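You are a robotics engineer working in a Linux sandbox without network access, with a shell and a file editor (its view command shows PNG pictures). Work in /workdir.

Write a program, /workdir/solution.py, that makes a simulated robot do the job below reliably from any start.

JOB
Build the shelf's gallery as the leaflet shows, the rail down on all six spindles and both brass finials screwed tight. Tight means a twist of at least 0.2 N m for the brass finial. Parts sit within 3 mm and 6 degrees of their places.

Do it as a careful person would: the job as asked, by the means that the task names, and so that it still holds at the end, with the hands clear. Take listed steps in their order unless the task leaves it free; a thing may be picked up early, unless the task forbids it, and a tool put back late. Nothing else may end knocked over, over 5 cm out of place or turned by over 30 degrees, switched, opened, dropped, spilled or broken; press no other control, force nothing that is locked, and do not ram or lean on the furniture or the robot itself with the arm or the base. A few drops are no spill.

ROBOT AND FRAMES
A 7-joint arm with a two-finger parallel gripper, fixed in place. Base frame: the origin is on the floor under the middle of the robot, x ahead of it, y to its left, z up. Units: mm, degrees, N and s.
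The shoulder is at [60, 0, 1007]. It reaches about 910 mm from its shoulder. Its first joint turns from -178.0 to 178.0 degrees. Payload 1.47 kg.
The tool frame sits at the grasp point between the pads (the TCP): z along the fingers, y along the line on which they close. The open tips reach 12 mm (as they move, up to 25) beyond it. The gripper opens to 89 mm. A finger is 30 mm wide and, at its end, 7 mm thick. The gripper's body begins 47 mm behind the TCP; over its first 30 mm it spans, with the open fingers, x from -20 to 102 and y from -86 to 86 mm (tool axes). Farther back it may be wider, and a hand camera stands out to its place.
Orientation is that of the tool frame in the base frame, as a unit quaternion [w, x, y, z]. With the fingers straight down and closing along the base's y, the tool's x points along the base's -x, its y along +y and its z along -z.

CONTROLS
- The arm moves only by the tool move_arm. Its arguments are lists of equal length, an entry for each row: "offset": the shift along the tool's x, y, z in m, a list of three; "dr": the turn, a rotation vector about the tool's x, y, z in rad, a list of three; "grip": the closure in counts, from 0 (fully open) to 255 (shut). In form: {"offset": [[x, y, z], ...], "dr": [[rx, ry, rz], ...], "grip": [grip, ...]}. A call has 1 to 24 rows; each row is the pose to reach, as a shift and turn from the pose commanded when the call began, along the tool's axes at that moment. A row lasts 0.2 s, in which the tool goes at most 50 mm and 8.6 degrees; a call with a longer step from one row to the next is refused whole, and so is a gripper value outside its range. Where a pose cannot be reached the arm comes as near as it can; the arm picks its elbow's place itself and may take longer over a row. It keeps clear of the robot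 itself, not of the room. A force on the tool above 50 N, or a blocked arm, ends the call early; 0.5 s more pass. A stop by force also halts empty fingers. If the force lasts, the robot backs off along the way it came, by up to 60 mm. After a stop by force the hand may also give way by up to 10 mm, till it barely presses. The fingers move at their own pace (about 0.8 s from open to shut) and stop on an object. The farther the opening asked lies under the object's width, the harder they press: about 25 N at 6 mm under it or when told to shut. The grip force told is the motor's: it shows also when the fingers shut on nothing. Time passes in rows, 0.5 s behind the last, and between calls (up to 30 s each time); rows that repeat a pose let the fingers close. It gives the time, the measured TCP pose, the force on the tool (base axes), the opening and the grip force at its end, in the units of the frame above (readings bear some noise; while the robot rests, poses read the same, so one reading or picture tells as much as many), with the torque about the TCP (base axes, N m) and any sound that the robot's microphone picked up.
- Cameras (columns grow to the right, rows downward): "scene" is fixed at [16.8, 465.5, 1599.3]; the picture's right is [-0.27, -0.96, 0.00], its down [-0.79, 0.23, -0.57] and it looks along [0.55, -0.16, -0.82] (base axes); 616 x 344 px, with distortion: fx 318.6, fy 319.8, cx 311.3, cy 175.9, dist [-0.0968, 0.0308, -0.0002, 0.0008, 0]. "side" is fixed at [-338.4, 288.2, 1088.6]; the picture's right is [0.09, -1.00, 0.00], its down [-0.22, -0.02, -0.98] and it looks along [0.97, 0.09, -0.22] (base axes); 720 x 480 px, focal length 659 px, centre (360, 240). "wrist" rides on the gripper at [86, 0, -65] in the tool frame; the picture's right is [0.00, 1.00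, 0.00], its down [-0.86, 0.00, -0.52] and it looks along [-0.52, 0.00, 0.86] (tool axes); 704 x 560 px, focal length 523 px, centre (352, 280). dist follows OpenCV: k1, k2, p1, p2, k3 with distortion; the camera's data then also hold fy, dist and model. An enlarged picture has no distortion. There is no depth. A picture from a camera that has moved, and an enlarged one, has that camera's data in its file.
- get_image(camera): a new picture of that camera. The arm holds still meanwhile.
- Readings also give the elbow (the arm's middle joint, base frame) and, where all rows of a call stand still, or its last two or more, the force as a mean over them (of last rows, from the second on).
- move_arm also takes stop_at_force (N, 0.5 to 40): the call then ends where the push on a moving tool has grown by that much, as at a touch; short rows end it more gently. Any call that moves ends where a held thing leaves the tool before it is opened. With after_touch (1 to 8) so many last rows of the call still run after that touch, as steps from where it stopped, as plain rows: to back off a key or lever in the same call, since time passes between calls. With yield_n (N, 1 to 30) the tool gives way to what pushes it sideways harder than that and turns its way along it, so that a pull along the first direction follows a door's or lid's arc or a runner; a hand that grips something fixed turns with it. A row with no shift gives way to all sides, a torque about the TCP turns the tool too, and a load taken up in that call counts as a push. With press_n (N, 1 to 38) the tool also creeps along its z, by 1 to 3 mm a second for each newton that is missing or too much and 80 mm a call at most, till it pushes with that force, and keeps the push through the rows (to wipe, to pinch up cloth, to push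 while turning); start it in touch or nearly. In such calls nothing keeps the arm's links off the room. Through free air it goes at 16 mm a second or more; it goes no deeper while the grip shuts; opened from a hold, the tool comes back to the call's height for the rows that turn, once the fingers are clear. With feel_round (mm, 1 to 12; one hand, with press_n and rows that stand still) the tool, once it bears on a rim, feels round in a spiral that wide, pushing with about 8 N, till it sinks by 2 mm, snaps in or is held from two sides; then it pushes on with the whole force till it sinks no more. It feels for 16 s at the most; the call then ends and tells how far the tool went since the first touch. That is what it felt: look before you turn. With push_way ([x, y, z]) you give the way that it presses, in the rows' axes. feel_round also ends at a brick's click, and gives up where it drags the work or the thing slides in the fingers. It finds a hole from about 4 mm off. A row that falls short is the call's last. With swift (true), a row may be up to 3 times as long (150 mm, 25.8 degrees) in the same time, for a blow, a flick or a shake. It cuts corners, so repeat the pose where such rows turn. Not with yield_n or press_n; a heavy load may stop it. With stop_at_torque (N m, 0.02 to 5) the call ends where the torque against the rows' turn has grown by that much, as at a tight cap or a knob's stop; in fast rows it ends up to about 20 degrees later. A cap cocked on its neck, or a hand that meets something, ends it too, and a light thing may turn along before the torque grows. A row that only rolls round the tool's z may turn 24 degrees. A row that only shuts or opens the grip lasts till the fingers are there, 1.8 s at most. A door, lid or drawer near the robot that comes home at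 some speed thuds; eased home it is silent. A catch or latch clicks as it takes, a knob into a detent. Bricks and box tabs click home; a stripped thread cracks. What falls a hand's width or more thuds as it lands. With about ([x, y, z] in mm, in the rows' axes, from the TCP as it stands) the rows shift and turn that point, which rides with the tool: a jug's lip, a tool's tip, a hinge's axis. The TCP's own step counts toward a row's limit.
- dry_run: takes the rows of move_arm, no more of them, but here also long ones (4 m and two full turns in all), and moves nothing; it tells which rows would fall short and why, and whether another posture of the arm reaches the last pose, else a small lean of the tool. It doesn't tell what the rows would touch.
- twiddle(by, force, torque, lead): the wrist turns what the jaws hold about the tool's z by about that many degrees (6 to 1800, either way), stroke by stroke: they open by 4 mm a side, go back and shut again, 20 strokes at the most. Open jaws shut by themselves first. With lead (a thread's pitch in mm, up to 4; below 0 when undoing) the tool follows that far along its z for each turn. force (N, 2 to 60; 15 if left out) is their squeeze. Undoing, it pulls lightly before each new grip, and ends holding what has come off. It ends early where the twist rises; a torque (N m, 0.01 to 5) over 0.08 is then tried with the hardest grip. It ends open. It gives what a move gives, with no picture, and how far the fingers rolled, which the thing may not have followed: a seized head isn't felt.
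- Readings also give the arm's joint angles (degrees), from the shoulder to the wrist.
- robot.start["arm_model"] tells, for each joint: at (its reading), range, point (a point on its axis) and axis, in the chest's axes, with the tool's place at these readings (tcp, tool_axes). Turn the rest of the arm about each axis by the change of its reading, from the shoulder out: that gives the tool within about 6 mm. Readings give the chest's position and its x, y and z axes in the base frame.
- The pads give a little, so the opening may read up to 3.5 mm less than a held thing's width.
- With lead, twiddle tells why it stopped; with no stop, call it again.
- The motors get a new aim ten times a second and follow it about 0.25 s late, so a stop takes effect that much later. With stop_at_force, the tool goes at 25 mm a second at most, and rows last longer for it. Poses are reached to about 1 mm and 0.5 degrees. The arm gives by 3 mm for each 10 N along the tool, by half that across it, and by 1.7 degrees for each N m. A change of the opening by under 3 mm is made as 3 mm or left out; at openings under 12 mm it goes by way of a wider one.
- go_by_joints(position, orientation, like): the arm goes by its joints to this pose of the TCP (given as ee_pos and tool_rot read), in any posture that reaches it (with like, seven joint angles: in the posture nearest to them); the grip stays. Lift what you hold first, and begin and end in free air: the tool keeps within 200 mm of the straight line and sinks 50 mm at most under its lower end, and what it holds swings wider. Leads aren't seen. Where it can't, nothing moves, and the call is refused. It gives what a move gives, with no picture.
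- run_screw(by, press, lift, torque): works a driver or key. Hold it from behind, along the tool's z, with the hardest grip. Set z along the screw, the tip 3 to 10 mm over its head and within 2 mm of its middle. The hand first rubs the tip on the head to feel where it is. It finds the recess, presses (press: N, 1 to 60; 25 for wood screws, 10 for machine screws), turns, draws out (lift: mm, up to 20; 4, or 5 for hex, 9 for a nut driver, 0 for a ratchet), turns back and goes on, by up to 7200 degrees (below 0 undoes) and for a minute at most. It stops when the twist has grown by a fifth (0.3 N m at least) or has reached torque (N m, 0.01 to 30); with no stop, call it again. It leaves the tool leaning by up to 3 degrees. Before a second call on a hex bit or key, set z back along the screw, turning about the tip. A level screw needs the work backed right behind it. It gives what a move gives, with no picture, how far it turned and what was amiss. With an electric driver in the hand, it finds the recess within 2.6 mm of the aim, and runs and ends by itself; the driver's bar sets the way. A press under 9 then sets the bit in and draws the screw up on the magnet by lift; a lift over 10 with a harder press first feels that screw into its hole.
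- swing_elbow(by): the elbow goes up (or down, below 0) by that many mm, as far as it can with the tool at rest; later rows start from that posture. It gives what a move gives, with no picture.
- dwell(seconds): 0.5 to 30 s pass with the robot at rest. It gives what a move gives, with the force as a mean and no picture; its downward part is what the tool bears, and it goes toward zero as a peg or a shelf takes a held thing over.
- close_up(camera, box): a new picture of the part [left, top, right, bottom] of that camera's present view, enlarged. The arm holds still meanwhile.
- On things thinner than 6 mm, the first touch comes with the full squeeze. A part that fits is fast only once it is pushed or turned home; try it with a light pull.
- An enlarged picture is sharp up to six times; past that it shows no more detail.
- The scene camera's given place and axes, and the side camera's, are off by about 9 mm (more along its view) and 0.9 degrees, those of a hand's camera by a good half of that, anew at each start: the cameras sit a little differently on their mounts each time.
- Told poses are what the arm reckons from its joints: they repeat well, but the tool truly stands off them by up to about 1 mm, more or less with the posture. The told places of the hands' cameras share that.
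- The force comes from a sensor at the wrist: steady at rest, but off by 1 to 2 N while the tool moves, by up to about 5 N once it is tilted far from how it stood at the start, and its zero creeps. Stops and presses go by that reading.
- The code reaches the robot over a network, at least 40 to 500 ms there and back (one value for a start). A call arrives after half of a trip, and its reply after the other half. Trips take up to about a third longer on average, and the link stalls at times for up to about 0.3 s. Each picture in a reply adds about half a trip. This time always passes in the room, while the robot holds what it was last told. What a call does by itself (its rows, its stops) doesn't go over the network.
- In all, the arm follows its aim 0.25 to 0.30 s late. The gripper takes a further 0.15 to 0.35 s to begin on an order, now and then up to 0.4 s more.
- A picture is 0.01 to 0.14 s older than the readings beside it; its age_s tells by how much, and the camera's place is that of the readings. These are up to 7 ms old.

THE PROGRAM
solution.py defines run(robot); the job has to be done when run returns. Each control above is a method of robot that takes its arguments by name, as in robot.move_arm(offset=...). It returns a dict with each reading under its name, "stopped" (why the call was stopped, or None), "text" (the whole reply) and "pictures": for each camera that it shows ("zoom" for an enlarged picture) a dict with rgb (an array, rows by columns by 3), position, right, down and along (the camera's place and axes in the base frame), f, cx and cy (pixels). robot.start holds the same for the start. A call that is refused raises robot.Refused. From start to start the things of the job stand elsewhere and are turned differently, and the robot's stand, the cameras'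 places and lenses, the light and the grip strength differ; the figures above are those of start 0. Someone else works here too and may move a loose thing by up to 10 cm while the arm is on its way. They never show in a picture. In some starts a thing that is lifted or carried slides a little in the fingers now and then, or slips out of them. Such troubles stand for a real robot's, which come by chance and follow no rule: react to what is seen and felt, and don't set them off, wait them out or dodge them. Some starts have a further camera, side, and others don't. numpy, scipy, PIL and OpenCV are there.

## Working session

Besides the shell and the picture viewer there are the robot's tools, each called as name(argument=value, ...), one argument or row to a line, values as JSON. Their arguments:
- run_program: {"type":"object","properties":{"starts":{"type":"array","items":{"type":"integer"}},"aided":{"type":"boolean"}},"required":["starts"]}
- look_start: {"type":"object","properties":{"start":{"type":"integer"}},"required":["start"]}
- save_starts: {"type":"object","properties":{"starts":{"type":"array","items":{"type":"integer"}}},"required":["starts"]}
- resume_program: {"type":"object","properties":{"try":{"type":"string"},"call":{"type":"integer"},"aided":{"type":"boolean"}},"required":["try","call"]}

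Start 0 reads:
time: 0.0
ee_pos: [457.5, -69.0, 988.8]
tool_rot: [-0.001, -0.001, 1.0, 0.0]
wrist_force: [0.0, 0.0, 0.0]
ft_torque: [0.0, 0.0, 0.0]
width: 88.8
grasp_force: 0.0
joint angles: [-98.3, -53.0, 65.3, 123.5, 46.5, 86.9, 130.9]
elbow: [139.0, 211.9, 1201.2]
chest position: [-0.1, -0.1, 1006.9]
chest axes: [[1.0, 0.0004, 0.0], [-0.0004, 1.0, 0.0], [0.0, 0.0, 1.0]]
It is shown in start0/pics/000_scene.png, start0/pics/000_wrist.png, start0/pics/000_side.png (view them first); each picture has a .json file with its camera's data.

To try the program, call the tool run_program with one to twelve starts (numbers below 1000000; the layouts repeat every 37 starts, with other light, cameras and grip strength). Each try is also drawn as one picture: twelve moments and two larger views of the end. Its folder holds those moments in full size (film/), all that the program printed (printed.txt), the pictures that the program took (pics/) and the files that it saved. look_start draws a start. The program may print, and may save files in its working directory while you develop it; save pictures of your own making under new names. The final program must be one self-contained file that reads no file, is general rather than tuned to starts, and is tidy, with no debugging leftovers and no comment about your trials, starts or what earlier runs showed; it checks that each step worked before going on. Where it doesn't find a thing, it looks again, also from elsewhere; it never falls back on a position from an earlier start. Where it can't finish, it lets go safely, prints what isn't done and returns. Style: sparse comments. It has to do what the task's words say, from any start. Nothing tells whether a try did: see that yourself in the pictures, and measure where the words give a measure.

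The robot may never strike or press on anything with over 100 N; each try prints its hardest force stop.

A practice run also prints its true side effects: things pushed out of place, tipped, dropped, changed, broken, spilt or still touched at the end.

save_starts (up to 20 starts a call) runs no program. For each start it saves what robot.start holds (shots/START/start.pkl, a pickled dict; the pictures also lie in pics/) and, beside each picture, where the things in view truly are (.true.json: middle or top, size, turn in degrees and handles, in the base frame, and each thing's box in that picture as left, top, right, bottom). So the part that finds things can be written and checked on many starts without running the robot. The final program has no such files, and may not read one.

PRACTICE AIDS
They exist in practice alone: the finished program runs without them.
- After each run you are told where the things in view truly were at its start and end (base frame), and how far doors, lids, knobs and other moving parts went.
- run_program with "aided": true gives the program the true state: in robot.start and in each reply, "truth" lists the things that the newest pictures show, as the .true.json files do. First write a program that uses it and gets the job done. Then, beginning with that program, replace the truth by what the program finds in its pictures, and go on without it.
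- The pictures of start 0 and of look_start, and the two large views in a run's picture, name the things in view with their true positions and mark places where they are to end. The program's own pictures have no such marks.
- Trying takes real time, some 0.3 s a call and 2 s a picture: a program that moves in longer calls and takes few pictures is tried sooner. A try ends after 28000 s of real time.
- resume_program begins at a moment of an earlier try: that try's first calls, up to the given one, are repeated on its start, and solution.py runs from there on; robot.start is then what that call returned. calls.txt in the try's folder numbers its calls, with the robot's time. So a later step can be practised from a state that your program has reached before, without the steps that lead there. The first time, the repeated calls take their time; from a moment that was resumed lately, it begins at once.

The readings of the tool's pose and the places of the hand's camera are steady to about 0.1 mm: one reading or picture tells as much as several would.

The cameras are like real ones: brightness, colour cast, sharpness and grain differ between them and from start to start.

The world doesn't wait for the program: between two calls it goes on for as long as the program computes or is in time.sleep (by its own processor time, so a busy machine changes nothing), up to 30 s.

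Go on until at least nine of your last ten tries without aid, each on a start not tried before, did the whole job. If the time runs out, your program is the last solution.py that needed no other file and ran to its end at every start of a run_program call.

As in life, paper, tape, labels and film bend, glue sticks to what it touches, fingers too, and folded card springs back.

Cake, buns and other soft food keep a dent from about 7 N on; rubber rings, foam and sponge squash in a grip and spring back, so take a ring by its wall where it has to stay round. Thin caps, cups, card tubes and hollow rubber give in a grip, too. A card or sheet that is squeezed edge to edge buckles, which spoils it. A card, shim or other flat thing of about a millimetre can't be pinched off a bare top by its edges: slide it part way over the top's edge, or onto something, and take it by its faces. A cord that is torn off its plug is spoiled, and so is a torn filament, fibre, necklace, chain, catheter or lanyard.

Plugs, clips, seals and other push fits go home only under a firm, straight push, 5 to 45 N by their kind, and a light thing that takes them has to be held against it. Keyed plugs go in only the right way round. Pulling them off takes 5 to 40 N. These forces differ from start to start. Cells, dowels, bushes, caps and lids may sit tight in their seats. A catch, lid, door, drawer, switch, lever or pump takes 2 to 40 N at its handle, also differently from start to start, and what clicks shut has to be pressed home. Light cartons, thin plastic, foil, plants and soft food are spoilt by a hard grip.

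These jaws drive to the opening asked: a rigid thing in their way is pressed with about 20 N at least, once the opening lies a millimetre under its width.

```bash
cd /workdir; ls -laR . | head -50; cat start0/pics/*.json; nproc; free -g; python3 -c "import cv2,sys,scipy;print(cv2.__version__,sys.version,scipy.__version__)"
```

```text
.:
total 16
drwxr-xr-x  4 agent agent 4096 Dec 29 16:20 .
drwxr-xr-x 22 root  root  4096 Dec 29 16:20 ..
drwxr-xr-x  2 agent agent 4096 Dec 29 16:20 pics
drwxr-xr-x  3 agent agent 4096 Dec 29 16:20 start0

./pics:
total 8
drwxr-xr-x 2 agent agent 4096 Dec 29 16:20 .
drwxr-xr-x 4 agent agent 4096 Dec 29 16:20 ..

./start0:
total 12
drwxr-xr-x 3 agent agent 4096 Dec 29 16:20 .
drwxr-xr-x 4 agent agent 4096 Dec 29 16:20 ..
drwxr-xr-x 2 agent agent 4096 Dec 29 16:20 pics

./start0/pics:
total 1212
drwxr-xr-x 2 agent agent   4096 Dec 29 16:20 .
drwxr-xr-x 3 agent agent   4096 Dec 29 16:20 ..
-rw-r--r-- 1 agent agent    275 Jan  1  1970 000_scene.json
-rw-r--r-- 1 agent agent 300238 Jan  1  1970 000_scene.png
-rw-r--r-- 1 agent agent    197 Jan  1  1970 000_side.json
-rw-r--r-- 1 agent agent 478104 Jan  1  1970 000_side.png
-rw-r--r-- 1 agent agent    190 Jan  1  1970 000_wrist.json
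-rw-r--r-- 1 agent agent 435340 Jan  1  1970 000_wrist.png
{"position": [16.8, 465.5, 1599.3], "right": [-0.2745, -0.9616, 0.0], "down": [-0.7909, 0.2257, -0.5688], "along": [0.5469, -0.1561, -0.8225], "f": 318.6, "cx": 311.3, "cy": 175.9, "fy": 319.8, "dist": [-0.0968, 0.0308, -0.0002, 0.0008, 0], "model": "radial", "age_s": 0.085}{"position": [-338.4, 288.2, 1088.6], "right": [0.0942, -0.9956, 0.0], "down": [-0.2202, -0.0208, -0.9752], "along": [0.9709, 0.0919, -0.2211], "f": 659.4, "cx": 360.0, "cy": 240.0, "age_s": 0.082}{"position": [370.9, -69.2, 1053.3], "right": [-0.0012, 1.0, -0.0004], "down": [0.856, 0.0013, 0.517], "along": [0.517, 0.0003, -0.856], "f": 522.6, "cx": 352.0, "cy": 280.0, "age_s": 0.086}2
               total        used        free      shared  buff/cache   available
Mem:               3           0           3           0           0           3
Swap:              0           0           0
4.12.0 3.13.15 (main, Aug  5 2026, 12:25:43) [GCC 15.3.0] 1.16.1
```

View /workdir/start0/pics/000_scene.png

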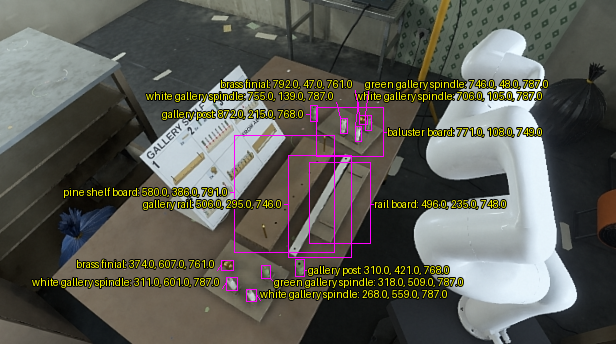

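View /workdir/start0/pics/000_wrist.png

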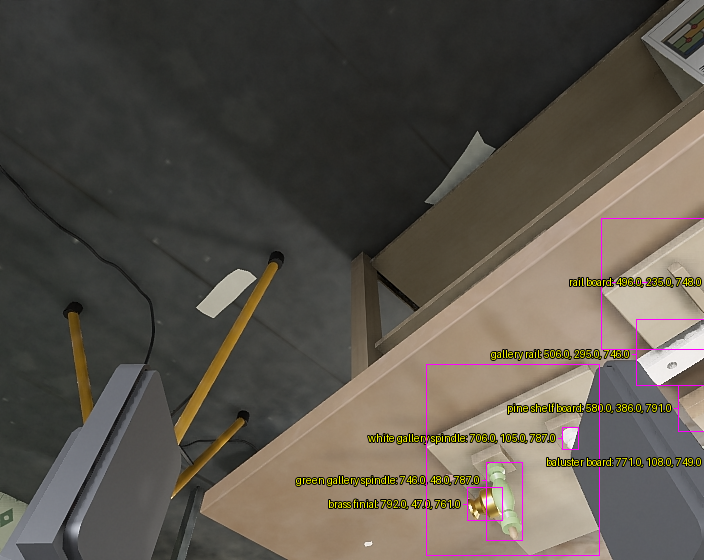

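View /workdir/start0/pics/000_side.png

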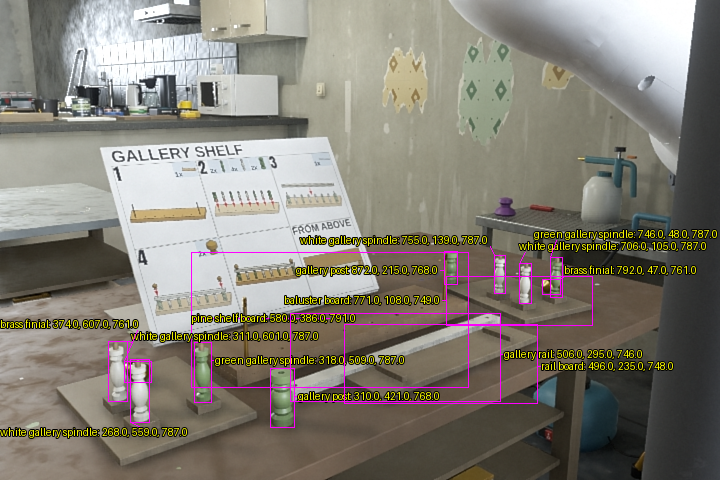

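save_starts(
  starts=[0,1,2,3,4,5,6,7,8,9,10,11,12,13,14,15,16,17,18,19],
)

```text
shots/0: start.pkl, pics/000_scene.true.json, pics/000_wrist.true.json, pics/000_side.true.json
shots/1: start.pkl, pics/000_scene.true.json, pics/000_wrist.true.json, pics/000_side.true.json
shots/2: start.pkl, pics/000_scene.true.json, pics/000_wrist.true.json, pics/000_side.true.json
shots/3: start.pkl, pics/000_scene.true.json, pics/000_wrist.true.json, pics/000_side.true.json
shots/4: start.pkl, pics/000_scene.true.json, pics/000_wrist.true.json, pics/000_side.true.json
shots/5: start.pkl, pics/000_scene.true.json, pics/000_wrist.true.json, pics/000_side.true.json
shots/6: start.pkl, pics/000_scene.true.json, pics/000_wrist.true.json, pics/000_side.true.json
shots/7: start.pkl, pics/000_scene.true.json, pics/000_wrist.true.json, pics/000_side.true.json
shots/8: start.pkl, pics/000_scene.true.json, pics/000_wrist.true.json, pics/000_side.true.json
shots/9: start.pkl, pics/000_scene.true.json, pics/000_wrist.true.json, pics/000_side.true.json
shots/10: start.pkl, pics/000_scene.true.json, pics/000_wrist.true.json, pics/000_side.true.json
shots/11: start.pkl, pics/000_scene.true.json, pics/000_wrist.true.json, pics/000_side.true.json
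shots/12: start.pkl, pics/000_scene.true.json, pics/000_wrist.true.json, pics/000_side.true.json
shots/13: start.pkl, pics/000_scene.true.json, pics/000_wrist.true.json, pics/000_side.true.json
shots/14: start.pkl, pics/000_scene.true.json, pics/000_wrist.true.json, pics/000_side.true.json
shots/15: start.pkl, pics/000_scene.true.json, pics/000_wrist.true.json, pics/000_side.true.json
shots/16: start.pkl, pics/000_scene.true.json, pics/000_wrist.true.json, pics/000_side.true.json
shots/17: start.pkl, pics/000_scene.true.json, pics/000_wrist.true.json, pics/000_side.true.json
shots/18: start.pkl, pics/000_scene.true.json, pics/000_wrist.true.json, pics/000_side.true.json
shots/19: start.pkl, pics/000_scene.true.json, pics/000_wrist.true.json, pics/000_side.true.json
```

save_starts(
  starts=[20,21,22,23,24,25,26,27,28,29,30,31,32,33,34,35,36,37,38,39],
)

```text
shots/20: start.pkl, pics/000_scene.true.json, pics/000_wrist.true.json, pics/000_side.true.json
shots/21: start.pkl, pics/000_scene.true.json, pics/000_wrist.true.json, pics/000_side.true.json
shots/22: start.pkl, pics/000_scene.true.json, pics/000_wrist.true.json, pics/000_side.true.json
shots/23: start.pkl, pics/000_scene.true.json, pics/000_wrist.true.json, pics/000_side.true.json
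shots/24: start.pkl, pics/000_scene.true.json, pics/000_wrist.true.json, pics/000_side.true.json
shots/25: start.pkl, pics/000_scene.true.json, pics/000_wrist.true.json, pics/000_side.true.json
shots/26: start.pkl, pics/000_scene.true.json, pics/000_wrist.true.json, pics/000_side.true.json
shots/27: start.pkl, pics/000_scene.true.json, pics/000_wrist.true.json, pics/000_side.true.json
shots/28: start.pkl, pics/000_scene.true.json, pics/000_wrist.true.json, pics/000_side.true.json
shots/29: start.pkl, pics/000_scene.true.json, pics/000_wrist.true.json, pics/000_side.true.json
shots/30: start.pkl, pics/000_scene.true.json, pics/000_wrist.true.json, pics/000_side.true.json
shots/31: start.pkl, pics/000_scene.true.json, pics/000_wrist.true.json, pics/000_side.true.json
shots/32: start.pkl, pics/000_scene.true.json, pics/000_wrist.true.json, pics/000_side.true.json
shots/33: start.pkl, pics/000_scene.true.json, pics/000_wrist.true.json, pics/000_side.true.json
shots/34: start.pkl, pics/000_scene.true.json, pics/000_wrist.true.json, pics/000_side.true.json
shots/35: start.pkl, pics/000_scene.true.json, pics/000_wrist.true.json, pics/000_side.true.json
shots/36: start.pkl, pics/000_scene.true.json, pics/000_wrist.true.json, pics/000_side.true.json
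shots/37: start.pkl, pics/000_scene.true.json, pics/000_wrist.true.json, pics/000_side.true.json
shots/38: start.pkl, pics/000_scene.true.json, pics/000_wrist.true.json, pics/000_side.true.json
shots/39: start.pkl, pics/000_scene.true.json, pics/000_wrist.true.json, pics/000_side.true.json
```

```bash
cd /workdir; ls -R shots/0; cat shots/0/pics/000_scene.true.json; echo; python3 -c "
import pickle
d=pickle.load(open('shots/0/start.pkl','rb'))
for k,v in d.items():
    if k!='pictures': print(k,':',v)
for k,v in d['pictures'].items(): print(k,{a:(b if a!='rgb' else b.shape) for a,b in v.items()})
"
```

```text
shots/0:
pics
start.pkl

shots/0/pics:
000_scene.json
000_scene.png
000_scene.true.json
000_side.json
000_side.png
000_side.true.json
000_wrist.json
000_wrist.png
000_wrist.true.json
{"time_s": 0.0, "things": [{"name": "pine shelf board", "centre": [580.0, 386.0, 791.0], "size": [420.0, 120.0, 102.0], "yaw": -45.0, "tilt": 0, "foot_top_z": [740.0, 842.0], "box": [234, 135, 334, 252]}, {"name": "white gallery spindle", "centre": [268.0, 559.0, 787.0], "size": [16.0, 16.0, 73.0], "yaw": -45.0, "tilt": 0, "foot_top_z": [751.0, 824.0], "box": [246, 289, 256, 301]}, {"name": "green gallery spindle", "centre": [318.0, 509.0, 787.0], "size": [16.0, 16.0, 73.0], "yaw": -45.0, "tilt": 0, "foot_top_z": [751.0, 824.0], "box": [261, 265, 270, 278]}, {"name": "white gallery spindle", "centre": [311.0, 601.0, 787.0], "size": [16.0, 16.0, 73.0], "yaw": -45.0, "tilt": 0, "foot_top_z": [751.0, 824.0], "box": [226, 277, 237, 290]}, {"name": "gallery post", "centre": [310.0, 421.0, 768.0], "size": [23.0, 23.0, 57.0], "yaw": 59.0, "tilt": 0, "foot_top_z": [740.0, 797.0], "box": [295, 259, 304, 276]}, {"name": "white gallery spindle", "centre": [706.0, 105.0, 787.0], "size": [16.0, 16.0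, 73.0], "yaw": -55.0, "tilt": 0, "foot_top_z": [751.0, 824.0], "box": [355, 126, 361, 141]}, {"name": "green gallery spindle", "centre": [746.0, 48.0, 787.0], "size": [16.0, 16.0, 73.0], "yaw": -55.0, "tilt": 0, "foot_top_z": [751.0, 824.0], "box": [365, 115, 371, 130]}, {"name": "white gallery spindle", "centre": [755.0, 139.0, 787.0], "size": [16.0, 16.0, 73.0], "yaw": -55.0, "tilt": 0, "foot_top_z": [751.0, 824.0], "box": [340, 118, 347, 133]}, {"name": "gallery post", "centre": [872.0, 215.0, 768.0], "size": [23.0, 23.0, 57.0], "yaw": -155.0, "tilt": 0, "foot_top_z": [740.0, 797.0], "box": [310, 105, 317, 121]}, {"name": "gallery rail", "centre": [506.0, 295.0, 746.0], "size": [400.0, 22.0, 13.0], "yaw": -43.0, "tilt": 0, "foot_top_z": [740.0, 753.0], "box": [288, 155, 351, 257]}, {"name": "brass finial", "centre": [374.0, 607.0, 761.0], "size": [25.0, 25.0, 31.0], "yaw": -121.0, "tilt": 92, "foot_top_z": [748.0, 774.0], "box": [221, 260, 233, 270]}, {"name": "brass finial", "centre": [792.0, 47.0, 761.0], "size": [25.0, 25.0, 31.0], "yaw": 118.0, "tilt": 92, "foot_top_z": [748.0, 774.0], "box": [359, 115, 367, 124]}, {"name": "rail board", "centre": [496.0, 235.0, 748.0], "size": [300.0, 70.0, 17.0], "yaw": -45.0, "tilt": 0, "foot_top_z": [740.0, 757.0], "box": [309, 162, 370, 243]}, {"name": "baluster board", "centre": [771.0, 108.0, 749.0], "size": [150.0, 200.0, 19.0], "yaw": -55.0, "tilt": 0, "foot_top_z": [740.0, 759.0], "box": [316, 107, 383, 156]}]}
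stopped : None
text : time: 0.0
ee_pos: [457.5, -69.0, 988.8]
tool_rot: [-0.001, -0.001, 1.0, 0.0]
wrist_force: [0.0, 0.0, 0.0]
ft_torque: [0.0, 0.0, 0.0]
width: 88.8
grasp_force: 0.0
joint angles: [-98.3, -53.0, 65.3, 123.5, 46.5, 86.9, 130.9]
elbow: [139.0, 211.9, 1201.2]
chest position: [-0.1, -0.1, 1006.9]
chest axes: [[1.0, 0.0004, 0.0], [-0.0004, 1.0, 0.0], [0.0, 0.0, 1.0]]
time : 0.0
ee_pos : [457.5, -69.0, 988.8]
tool_rot : [-0.001, -0.001, 1.0, 0.0]
wrist_force : [0.0, 0.0, 0.0]
ft_torque : [0.0, 0.0, 0.0]
width : 88.8
grasp_force : 0.0
joint angles : [-98.3, -53.0, 65.3, 123.5, 46.5, 86.9, 130.9]
elbow : [139.0, 211.9, 1201.2]
chest position : [-0.1, -0.1, 1006.9]
chest axes : [[1.0, 0.0004, 0.0], [-0.0004, 1.0, 0.0], [0.0, 0.0, 1.0]]
arm_model : {'at': [-98.29, -53.0, 65.26, 123.52, 46.53, 86.94, 130.95], 'range': [[-175.0, 175.0], [-116.0, 118.0], [-175.0, 175.0], [-3.0, 181.0], [-175.0, 175.0], [-95.0, 178.0], [-175.0, 175.0]], 'point': [[60.0, 0.0, 0.0], [60.0, 0.0, 0.0], [93.7, 231.6, 176.3], [139.0, 211.6, 193.9], [407.8, -11.6, 228.7], [407.8, -11.6, 228.7], [457.6, -69.0, 131.7]], 'axis': [[0.0, 0.0, 1.0], [0.9896, -0.1442, 0.0], [0.1151, 0.7903, 0.6018], [0.4929, 0.4805, -0.7253], [0.6554, -0.7534, -0.0537], [0.7544, 0.6564, -0.001], [-0.001, -0.0004, -1.0]], 'slides': [False, False, False, False, False, False, False], 'tcp': [457.5, -69.1, -18.1], 'tool_axes': [[-1.0, -0.0013, 0.001], [-0.0013, 1.0, -0.0004], [-0.001, -0.0004, -1.0]]}
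scene {'position': array([  16.8,  465.5, 1599.3]), 'right': array([-0.2745, -0.9616,  0.    ]), 'down': array([-0.7909,  0.2257, -0.5688]), 'along': array([ 0.5469, -0.1561, -0.8225]), 'f': 318.6, 'cx': 311.3, 'cy': 175.9, 'fy': 319.8, 'dist': array([-0.0968,  0.0308, -0.0002,  0.0008,  0.    ]), 'model': 'radial', 'age_s': 0.085, 'rgb': (344, 616, 3)}
wrist {'position': array([ 370.9,  -69.2, 1053.3]), 'right': array([-1.2e-03,  1.0e+00, -4.0e-04]), 'down': array([0.856 , 0.0013, 0.517 ]), 'along': array([ 5.17e-01,  3.00e-04, -8.56e-01]), 'f': 522.6, 'cx': 352.0, 'cy': 280.0, 'age_s': 0.086, 'rgb': (560, 704, 3)}
side {'position': array([-338.4,  288.2, 1088.6]), 'right': array([ 0.0942, -0.9956,  0.    ]), 'down': array([-0.2202, -0.0208, -0.9752]), 'along': array([ 0.9709,  0.0919, -0.2211]), 'f': 659.4, 'cx': 360.0, 'cy': 240.0, 'age_s': 0.082, 'rgb': (480, 720, 3)}
```

```bash
cd /workdir; mkdir -p v; python3 -c "
import pickle,json,numpy as np,cv2
for s in range(40):
    d=pickle.load(open(f'shots/{s}/start.pkl','rb'))
    t=json.load(open(f'shots/{s}/pics/000_scene.true.json'))['things']
    print(s,d['ee_pos'],d['tool_rot'],list(d['pictures']),d['chest position'],d['pictures']['scene']['position'],d['pictures']['scene']['f'],d['pictures']['scene']['rgb'].shape, d['pictures']['wrist']['f'])
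    if s<8:
      for x in t: print('    ',x['name'],x['centre'],x['size'],x['yaw'],x['tilt'],x['foot_top_z'])
ims=[pickle.load(open(f'shots/{s}/start.pkl','rb'))['pictures']['scene']['rgb'] for s in range(40)]
for k in range(4):
    g=np.vstack([np.hstack([cv2.resize(ims[k*10+r*2+c],(616,344)) for c in range(2)]) for r in range(5)])
    cv2.imwrite(f'v/sc{k}.png',g[:,:,::-1])
"
```

```text
0 [457.5, -69.0, 988.8] [-0.001, -0.001, 1.0, 0.0] ['scene', 'wrist', 'side'] [-0.1, -0.1, 1006.9] [  16.8  465.5 1599.3] 318.6 (344, 616, 3) 522.6
     pine shelf board [580.0, 386.0, 791.0] [420.0, 120.0, 102.0] -45.0 0 [740.0, 842.0]
     white gallery spindle [268.0, 559.0, 787.0] [16.0, 16.0, 73.0] -45.0 0 [751.0, 824.0]
     green gallery spindle [318.0, 509.0, 787.0] [16.0, 16.0, 73.0] -45.0 0 [751.0, 824.0]
     white gallery spindle [311.0, 601.0, 787.0] [16.0, 16.0, 73.0] -45.0 0 [751.0, 824.0]
     gallery post [310.0, 421.0, 768.0] [23.0, 23.0, 57.0] 59.0 0 [740.0, 797.0]
     white gallery spindle [706.0, 105.0, 787.0] [16.0, 16.0, 73.0] -55.0 0 [751.0, 824.0]
     green gallery spindle [746.0, 48.0, 787.0] [16.0, 16.0, 73.0] -55.0 0 [751.0, 824.0]
     white gallery spindle [755.0, 139.0, 787.0] [16.0, 16.0, 73.0] -55.0 0 [751.0, 824.0]
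     gallery post [872.0, 215.0, 768.0] [23.0, 23.0, 57.0] -155.0 0 [740.0, 797.0]
     gallery rail [506.0, 295.0, 746.0] [400.0, 22.0, 13.0] -43.0 0 [740.0, 753.0]
     brass finial [374.0, 607.0, 761.0] [25.0, 25.0, 31.0] -121.0 92 [748.0, 774.0]
     brass finial [792.0, 47.0, 761.0] [25.0, 25.0, 31.0] 118.0 92 [748.0, 774.0]
     rail board [496.0, 235.0, 748.0] [300.0, 70.0, 17.0] -45.0 0 [740.0, 757.0]
     baluster board [771.0, 108.0, 749.0] [150.0, 200.0, 19.0] -55.0 0 [740.0, 759.0]
1 [264.0, 309.6, 1053.6] [0.0, 0.0, 1.0, 0.0] ['scene', 'wrist', 'side'] [-0.0, 0.0, 1006.9] [ 774.8 -367.1 1505.2] 335.8 (344, 616, 3) 522.6
     pine shelf board [519.0, 396.0, 791.0] [420.0, 120.0, 102.0] -49.0 0 [740.0, 842.0]
     white gallery spindle [237.0, 610.0, 787.0] [16.0, 16.0, 73.0] -21.0 0 [751.0, 824.0]
     green gallery spindle [302.0, 585.0, 787.0] [16.0, 16.0, 73.0] -21.0 0 [751.0, 824.0]
     white gallery spindle [258.0, 666.0, 787.0] [16.0, 16.0, 73.0] -21.0 0 [751.0, 824.0]
     gallery post [332.0, 621.0, 777.0] [23.0, 23.0, 57.0] -155.0 0 [749.0, 806.0]
     white gallery spindle [708.0, 82.0, 787.0] [16.0, 16.0, 73.0] -35.0 0 [751.0, 824.0]
     green gallery spindle [766.0, 42.0, 787.0] [16.0, 16.0, 73.0] -35.0 0 [751.0, 824.0]
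     white gallery spindle [742.0, 131.0, 787.0] [16.0, 16.0, 73.0] -35.0 0 [751.0, 824.0]
     gallery post [879.0, 146.0, 777.0] [23.0, 23.0, 57.0] 20.0 0 [749.0, 806.0]
     gallery rail [394.0, 263.0, 763.0] [400.0, 22.0, 13.0] -62.0 0 [757.0, 770.0]
     brass finial [107.0, 610.0, 752.0] [25.0, 25.0, 31.0] 173.0 92 [737.0, 768.0]
     brass finial [785.0, 113.0, 761.0] [25.0, 25.0, 31.0] 83.0 92 [748.0, 774.0]
     rail board [395.0, 245.0, 748.0] [300.0, 70.0, 17.0] -48.0 0 [740.0, 757.0]
2 [448.5, 289.6, 998.8] [0.0, 0.0, 1.0, 0.0] ['scene', 'wrist', 'side'] [-0.1, 0.0, 1006.9] [-416.3  285.4 1434.3] 397.6 (344, 616, 3) 522.6
     pine shelf board [404.0, 399.0, 791.0] [420.0, 120.0, 102.0] -44.0 0 [740.0, 842.0]
     white gallery spindle [14.0, 576.0, 787.0] [16.0, 16.0, 73.0] -50.0 0 [751.0, 824.0]
     green gallery spindle [59.0, 522.0, 787.0] [16.0, 16.0, 73.0] -50.0 0 [751.0, 824.0]
     white gallery spindle [60.0, 614.0, 787.0] [16.0, 16.0, 73.0] -50.0 0 [751.0, 824.0]
     gallery post [243.0, 662.0, 768.0] [23.0, 23.0, 57.0] -75.0 0 [740.0, 797.0]
     white gallery spindle [574.0, 155.0, 787.0] [16.0, 16.0, 73.0] -77.0 0 [751.0, 824.0]
     green gallery spindle [589.0, 86.0, 787.0] [16.0, 16.0, 73.0] -77.0 0 [751.0, 824.0]
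     white gallery spindle [632.0, 168.0, 787.0] [16.0, 16.0, 73.0] -77.0 0 [751.0, 824.0]
     gallery post [727.0, 168.0, 777.0] [23.0, 23.0, 57.0] 115.0 0 [749.0, 806.0]
     gallery rail [285.0, 346.0, 763.0] [400.0, 22.0, 13.0] 137.0 0 [757.0, 770.0]
     brass finial [163.0, 693.0, 752.0] [25.0, 25.0, 31.0] 62.0 92 [735.0, 770.0]
     brass finial [412.0, 87.0, 752.0] [25.0, 25.0, 31.0] 35.0 92 [735.0, 770.0]
     rail board [299.0, 317.0, 748.0] [300.0, 70.0, 17.0] -46.0 0 [740.0, 757.0]
     baluster board [635.0, 133.0, 749.0] [150.0, 200.0, 19.0] -77.0 0 [740.0, 759.0]
     shelf leaflet [564.0, 597.0, 873.0] [420.0, 193.0, 265.0] -43.0 0 [740.0, 1005.0]
3 [239.9, 310.3, 1017.5] [0.0, 0.0, 1.0, 0.0] ['scene', 'wrist', 'side'] [-0.1, -0.0, 1006.9] [ 271.  -643.  1817.6] 429.5 (344, 616, 3) 522.6
     pine shelf board [451.0, 250.0, 791.0] [420.0, 120.0, 102.0] -44.0 0 [740.0, 842.0]
     white gallery spindle [162.0, 453.0, 787.0] [16.0, 16.0, 73.0] -45.0 0 [751.0, 824.0]
     green gallery spindle [212.0, 403.0, 787.0] [16.0, 16.0, 73.0] -45.0 0 [751.0, 824.0]
     white gallery spindle [205.0, 495.0, 787.0] [16.0, 16.0, 73.0] -45.0 0 [751.0, 824.0]
     gallery post [188.0, 565.0, 768.0] [23.0, 23.0, 57.0] 41.0 0 [740.0, 797.0]
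     white gallery spindle [619.0, -39.0, 787.0] [16.0, 16.0, 73.0] -37.0 0 [751.0, 824.0]
     green gallery spindle [674.0, -81.0, 787.0] [16.0, 16.0, 73.0] -37.0 0 [751.0, 824.0]
     white gallery spindle [655.0, 9.0, 787.0] [16.0, 16.0, 73.0] -37.0 0 [751.0, 824.0]
     gallery post [770.0, 106.0, 768.0] [23.0, 23.0, 57.0] 129.0 0 [740.0, 797.0]
     gallery rail [361.0, 136.0, 763.0] [400.0, 22.0, 13.0] -49.0 0 [757.0, 770.0]
     brass finial [266.0, 598.0, 752.0] [25.0, 25.0, 31.0] 59.0 77 [737.0, 768.0]
     brass finial [730.0, 149.0, 752.0] [25.0, 25.0, 31.0] 99.0 77 [737.0, 768.0]
     spindle board [226.0, 467.0, 749.0] [150.0, 200.0, 19.0] -45.0 0 [740.0, 759.0]
     rail board [361.0, 136.0, 748.0] [300.0, 70.0, 17.0] -49.0 0 [740.0, 757.0]
     shelf leaflet [588.0, 533.0, 873.0] [420.0, 193.0, 265.0] -60.0 0 [740.0, 1005.0]
4 [321.5, 388.4, 1061.3] [0.0, 0.0, 1.0, 0.0] ['scene', 'wrist', 'side'] [-0.1, 0.1, 1007.0] [ 452.2 -719.1 1725.2] 429.5 (344, 616, 3) 522.6
     pine shelf board [549.0, 353.0, 791.0] [420.0, 120.0, 102.0] -43.0 0 [740.0, 842.0]
     white gallery spindle [187.0, 532.0, 787.0] [16.0, 16.0, 73.0] -51.0 0 [751.0, 824.0]
     green gallery spindle [232.0, 478.0, 787.0] [16.0, 16.0, 73.0] -51.0 0 [751.0, 824.0]
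     white gallery spindle [234.0, 570.0, 787.0] [16.0, 16.0, 73.0] -51.0 0 [751.0, 824.0]
     gallery post [276.0, 397.0, 768.0] [23.0, 23.0, 57.0] 49.0 0 [740.0, 797.0]
     white gallery spindle [691.0, -26.0, 787.0] [16.0, 16.0, 73.0] -12.0 0 [751.0, 824.0]
     green gallery spindle [760.0, -40.0, 787.0] [16.0, 16.0, 73.0] -12.0 0 [751.0, 824.0]
     white gallery spindle [704.0, 33.0, 787.0] [16.0, 16.0, 73.0] -12.0 0 [751.0, 824.0]
     gallery post [792.0, 2.0, 777.0] [23.0, 23.0, 57.0] -111.0 0 [749.0, 806.0]
     gallery rail [485.0, 257.0, 751.0] [400.0, 22.0, 13.0] 132.0 26 [740.0, 761.0]
     brass finial [355.0, 660.0, 752.0] [25.0, 25.0, 31.0] 22.0 77 [737.0, 768.0]
     brass finial [706.0, 127.0, 761.0] [25.0, 25.0, 31.0] -120.0 92 [748.0, 774.0]
     spindle board [252.0, 540.0, 749.0] [150.0, 200.0, 19.0] -51.0 0 [740.0, 759.0]
     rail board [438.0, 226.0, 748.0] [300.0, 70.0, 17.0] -45.0 0 [740.0, 757.0]
5 [412.6, 322.2, 1060.4] [0.0, 0.0, 1.0, 0.0] ['scene', 'wrist', 'side'] [-0.2, 0.1, 1006.8] [ 499.5 -424.8 1606.1] 377.5 (344, 616, 3) 522.6
     pine shelf board [470.0, 345.0, 791.0] [420.0, 120.0, 102.0] -46.0 0 [740.0, 842.0]
     white gallery spindle [95.0, 512.0, 787.0] [16.0, 16.0, 73.0] -54.0 0 [751.0, 824.0]
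     green gallery spindle [136.0, 456.0, 787.0] [16.0, 16.0, 73.0] -54.0 0 [751.0, 824.0]
     white gallery spindle [143.0, 548.0, 787.0] [16.0, 16.0, 73.0] -54.0 0 [751.0, 824.0]
     gallery post [227.0, 583.0, 777.0] [23.0, 23.0, 57.0] -143.0 0 [749.0, 806.0]
     white gallery spindle [603.0, 82.0, 787.0] [16.0, 16.0, 73.0] -50.0 0 [751.0, 824.0]
     green gallery spindle [648.0, 28.0, 787.0] [16.0, 16.0, 73.0] -50.0 0 [751.0, 824.0]
     white gallery spindle [648.0, 121.0, 787.0] [16.0, 16.0, 73.0] -50.0 0 [751.0, 824.0]
     gallery post [839.0, 113.0, 768.0] [23.0, 23.0, 57.0] 97.0 0 [740.0, 797.0]
     gallery rail [325.0, 254.0, 761.0] [400.0, 22.0, 13.0] -62.0 3 [744.0, 778.0]
     brass finial [177.0, 653.0, 754.0] [25.0, 25.0, 31.0] 137.0 144 [734.0, 774.0]
     brass finial [734.0, 127.0, 761.0] [25.0, 25.0, 31.0] -118.0 92 [748.0, 774.0]
     rail board [372.0, 227.0, 748.0] [300.0, 70.0, 17.0] -42.0 0 [740.0, 757.0]
     shelf leaflet [686.0, 442.0, 873.0] [420.0, 193.0, 265.0] -40.0 0 [740.0, 1005.0]
     spindle board [160.0, 516.0, 749.0] [150.0, 200.0, 19.0] -54.0 0 [740.0, 759.0]
6 [372.1, 121.2, 1071.2] [0.001, -0.001, 1.0, -0.001] ['scene', 'wrist', 'side'] [-0.0, 0.2, 1007.1] [-301.9  806.3 1460.5] 325.2 (344, 616, 3) 522.6
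     pine shelf board [438.0, 384.0, 791.0] [420.0, 120.0, 102.0] -40.0 0 [740.0, 842.0]
     white gallery spindle [95.0, 580.0, 787.0] [16.0, 16.0, 73.0] -57.0 0 [751.0, 824.0]
     green gallery spindle [132.0, 521.0, 787.0] [16.0, 16.0, 73.0] -57.0 0 [751.0, 824.0]
     white gallery spindle [145.0, 612.0, 787.0] [16.0, 16.0, 73.0] -57.0 0 [751.0, 824.0]
     gallery post [182.0, 531.0, 777.0] [23.0, 23.0, 57.0] -64.0 0 [749.0, 806.0]
     white gallery spindle [573.0, 120.0, 787.0] [16.0, 16.0, 73.0] -42.0 0 [751.0, 824.0]
     green gallery spindle [625.0, 74.0, 787.0] [16.0, 16.0, 73.0] -42.0 0 [751.0, 824.0]
     white gallery spindle [613.0, 165.0, 787.0] [16.0, 16.0, 73.0] -42.0 0 [751.0, 824.0]
     gallery post [653.0, 106.0, 777.0] [23.0, 23.0, 57.0] 121.0 0 [749.0, 806.0]
     gallery rail [394.0, 137.0, 760.0] [400.0, 22.0, 13.0] -55.0 4 [740.0, 780.0]
     brass finial [141.0, 738.0, 752.0] [25.0, 25.0, 31.0] -71.0 76 [736.0, 768.0]
     brass finial [775.0, 157.0, 752.0] [25.0, 25.0, 31.0] 109.0 77 [737.0, 768.0]
     rail board [314.0, 275.0, 748.0] [300.0, 70.0, 17.0] -50.0 0 [740.0, 757.0]
     baluster board [636.0, 138.0, 749.0] [150.0, 200.0, 19.0] -42.0 0 [740.0, 759.0]
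7 [256.5, 295.3, 1023.2] [0.0, 0.0, 1.0, 0.0] ['scene', 'wrist', 'side'] [0.0, 0.0, 1006.8] [ 591.1 -491.1 1463.5] 373.1 (344, 616, 3) 522.6
     pine shelf board [463.0, 323.0, 791.0] [420.0, 120.0, 102.0] 150.0 0 [740.0, 842.0]
     white gallery spindle [127.0, 488.0, 787.0] [16.0, 16.0, 73.0] -45.0 0 [751.0, 824.0]
     green gallery spindle [177.0, 438.0, 787.0] [16.0, 16.0, 73.0] -45.0 0 [751.0, 824.0]
     white gallery spindle [170.0, 530.0, 787.0] [16.0, 16.0, 73.0] -45.0 0 [751.0, 824.0]
     gallery post [216.0, 647.0, 768.0] [23.0, 23.0, 57.0] -44.0 0 [740.0, 797.0]
     white gallery spindle [538.0, 2.0, 787.0] [16.0, 16.0, 73.0] -52.0 0 [751.0, 824.0]
     green gallery spindle [582.0, -53.0, 787.0] [16.0, 16.0, 73.0] -52.0 0 [751.0, 824.0]
     white gallery spindle [586.0, 39.0, 787.0] [16.0, 16.0, 73.0] -52.0 0 [751.0, 824.0]
     gallery post [714.0, 25.0, 777.0] [23.0, 23.0, 57.0] 21.0 0 [749.0, 806.0]
     gallery rail [262.0, 259.0, 763.0] [400.0, 22.0, 13.0] 133.0 0 [757.0, 770.0]
     brass finial [163.0, 653.0, 752.0] [25.0, 25.0, 31.0] -58.0 76 [736.0, 769.0]
     brass finial [656.0, -63.0, 754.0] [25.0, 25.0, 31.0] -57.0 143 [731.0, 776.0]
     rail board [331.0, 204.0, 748.0] [300.0, 70.0, 17.0] -43.0 0 [740.0, 757.0]
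     spindle board [191.0, 502.0, 749.0] [150.0, 200.0, 19.0] -45.0 0 [740.0, 759.0]
8 [171.0, 420.9, 1074.4] [0.0, -0.001, 1.0, 0.0] ['scene', 'wrist', 'side'] [0.1, 0.2, 1007.0] [ 751.5 -591.5 1680.1] 429.5 (344, 616, 3) 522.6
9 [450.3, -107.7, 986.4] [0.0, -0.002, 1.0, 0.0] ['scene', 'wrist', 'side'] [-0.0, 0.1, 1007.2] [  66.   813.4 1538.2] 310.4 (344, 616, 3) 522.6
10 [4.9, 360.0, 1035.1] [0.0, -0.002, 1.0, -0.001] ['scene', 'wrist', 'side'] [-0.1, -0.0, 1007.1] [-168.   840.5 1501.6] 321.3 (344, 616, 3) 522.6
11 [378.8, 100.2, 1067.4] [0.002, -0.002, 1.0, 0.0] ['scene', 'wrist', 'side'] [0.2, -0.0, 1006.9] [-315.8  286.9 1474.5] 397.5 (344, 616, 3) 522.6
12 [475.7, -25.5, 988.2] [0.001, -0.001, 1.0, 0.001] ['scene', 'wrist', 'side'] [0.0, -0.0, 1007.1] [-611.2  567.2 1645.2] 429.5 (344, 616, 3) 522.6
13 [381.4, 345.8, 1068.7] [-0.001, -0.001, 1.0, 0.0] ['scene', 'wrist', 'side'] [-0.1, -0.1, 1007.1] [ 531.9 -441.1 1360. ] 379.4 (344, 616, 3) 522.6
14 [229.6, 342.3, 989.6] [0.001, -0.001, 1.0, 0.0] ['scene', 'wrist', 'side'] [-0.0, -0.1, 1006.9] [ 752.  -438.9 1529.9] 335.1 (344, 616, 3) 522.6
15 [449.1, 180.5, 999.4] [0.0, -0.001, 1.0, 0.0] ['scene', 'wrist', 'side'] [0.1, -0.1, 1007.0] [-217.4  594.6 1457.4] 358.1 (344, 616, 3) 522.6
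16 [391.1, 14.0, 1084.6] [0.0, -0.001, 1.0, 0.0] ['scene', 'wrist', 'side'] [-0.1, 0.1, 1007.0] [-380.8  382.9 1451.1] 419.9 (344, 616, 3) 522.6
17 [348.7, 374.2, 984.8] [0.0, -0.001, 1.0, 0.0] ['scene', 'wrist', 'side'] [0.1, -0.0, 1007.0] [-331.4  408.3 1430.8] 419.2 (344, 616, 3) 522.6
18 [336.5, 147.3, 1047.9] [0.001, 0.0, 1.0, -0.001] ['scene', 'wrist', 'side'] [-0.2, 0.0, 1006.9] [ -80.3  434.9 1612.2] 344.2 (344, 616, 3) 522.6
19 [417.6, 199.7, 1016.6] [0.0, -0.001, 1.0, 0.0] ['scene', 'wrist', 'side'] [-0.1, -0.0, 1007.0] [-194.8  828.4 1483.4] 381.3 (344, 616, 3) 522.6
20 [375.5, 111.2, 1073.6] [-0.001, -0.001, 1.0, 0.0] ['scene', 'wrist', 'side'] [-0.1, -0.0, 1007.1] [-322.6  541.2 1453.8] 364.8 (344, 616, 3) 522.6
21 [456.6, -78.2, 991.0] [0.0, -0.001, 1.0, 0.0] ['scene', 'wrist', 'side'] [0.0, 0.1, 1007.0] [-258.3  553.9 1459.4] 326.1 (344, 616, 3) 522.6
22 [372.3, 121.2, 1020.0] [0.0, -0.001, 1.0, 0.0] ['scene', 'wrist', 'side'] [0.1, -0.0, 1007.1] [-372.3  287.8 1436.9] 425.1 (344, 616, 3) 522.6
23 [91.3, 416.6, 1027.4] [0.0, 0.0, 1.0, 0.0] ['scene', 'wrist', 'side'] [-0.2, -0.0, 1007.2] [ 734.8 -650.4 1584.6] 429.5 (344, 616, 3) 522.6
24 [84.0, 358.6, 1052.2] [0.0, -0.001, 1.0, 0.0] ['scene', 'wrist', 'side'] [-0.0, -0.0, 1007.0] [ 652.1 -279.  1632.6] 326.0 (344, 616, 3) 522.6
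25 [348.0, 167.4, 1078.8] [0.0, -0.001, 1.0, 0.002] ['scene', 'wrist', 'side'] [0.0, -0.0, 1007.0] [-317.6  314.1 1654.2] 396.6 (344, 616, 3) 522.6
26 [130.0, 357.4, 1006.7] [0.0, 0.0, 1.0, -0.001] ['scene', 'wrist', 'side'] [-0.0, -0.0, 1007.1] [ 458.1 -547.8 1390.9] 423.6 (344, 616, 3) 522.6
27 [449.3, 270.5, 1081.6] [0.0, 0.0, 1.0, 0.0] ['scene', 'wrist', 'side'] [-0.1, -0.2, 1007.0] [ 471.7 -598.1 1820.7] 429.5 (344, 616, 3) 522.6
28 [80.4, 347.5, 1085.0] [0.001, -0.002, 1.0, 0.001] ['scene', 'wrist', 'side'] [0.0, 0.1, 1007.0] [ 835.1 -262.5 1353.4] 367.3 (344, 616, 3) 522.6
29 [460.0, -55.9, 1017.8] [0.001, -0.002, 1.0, 0.0] ['scene', 'wrist', 'side'] [0.0, 0.1, 1007.0] [-208.9  777.9 1351.1] 341.9 (344, 616, 3) 522.6
30 [348.0, 368.8, 1059.6] [0.001, 0.0, 1.0, 0.0] ['scene', 'wrist', 'side'] [-0.1, 0.1, 1006.9] [-487.2  310.8 1373.5] 398.5 (344, 616, 3) 522.6
31 [459.6, -57.1, 1056.3] [0.001, 0.001, 1.0, 0.001] ['scene', 'wrist', 'side'] [0.0, 0.3, 1007.3] [   6.7  472.5 1630.5] 321.6 (344, 616, 3) 522.6
32 [199.6, 357.6, 988.5] [0.0, 0.0, 1.0, 0.0] ['scene', 'wrist', 'side'] [-0.1, 0.0, 1006.9] [ 621.8 -452.6 1498.1] 361.6 (344, 616, 3) 522.6
33 [435.8, 308.4, 995.8] [0.0, -0.001, 1.0, -0.001] ['scene', 'wrist', 'side'] [-0.2, -0.1, 1007.0] [-276.3  364.3 1463. ] 397.3 (344, 616, 3) 522.6
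34 [250.9, 306.2, 1082.9] [0.001, 0.0, 1.0, 0.0] ['scene', 'wrist', 'side'] [-0.1, 0.0, 1006.9] [ 714.  -689.9 1531.7] 429.5 (344, 616, 3) 522.6
35 [377.2, 371.5, 984.0] [0.0, 0.0, 1.0, 0.0] ['scene', 'wrist', 'side'] [-0.0, -0.1, 1007.0] [ 733.6 -272.  1620.4] 355.7 (344, 616, 3) 522.6
36 [327.2, 326.9, 1057.2] [0.0, 0.0, 1.0, 0.0] ['scene', 'wrist', 'side'] [-0.1, -0.0, 1007.1] [ 748.4 -299.6 1477.9] 331.3 (344, 616, 3) 522.6
37 [435.0, 133.5, 1020.3] [0.0, 0.0, 1.0, 0.001] ['scene', 'wrist', 'side'] [-0.1, -0.1, 1007.0] [ -43.2  623.  1477.9] 322.4 (344, 616, 3) 522.6
38 [294.3, 356.5, 1062.8] [0.0, 0.0, 1.0, 0.0] ['scene', 'wrist', 'side'] [0.0, 0.1, 1006.9] [ 932.4 -357.8 1389.1] 349.7 (344, 616, 3) 522.6
39 [458.9, 60.4, 987.2] [0.0, 0.0, 1.0, 0.0] ['scene', 'wrist', 'side'] [0.0, 0.0, 1007.1] [-619.7  761.2 1618.7] 429.5 (344, 616, 3) 522.6
```

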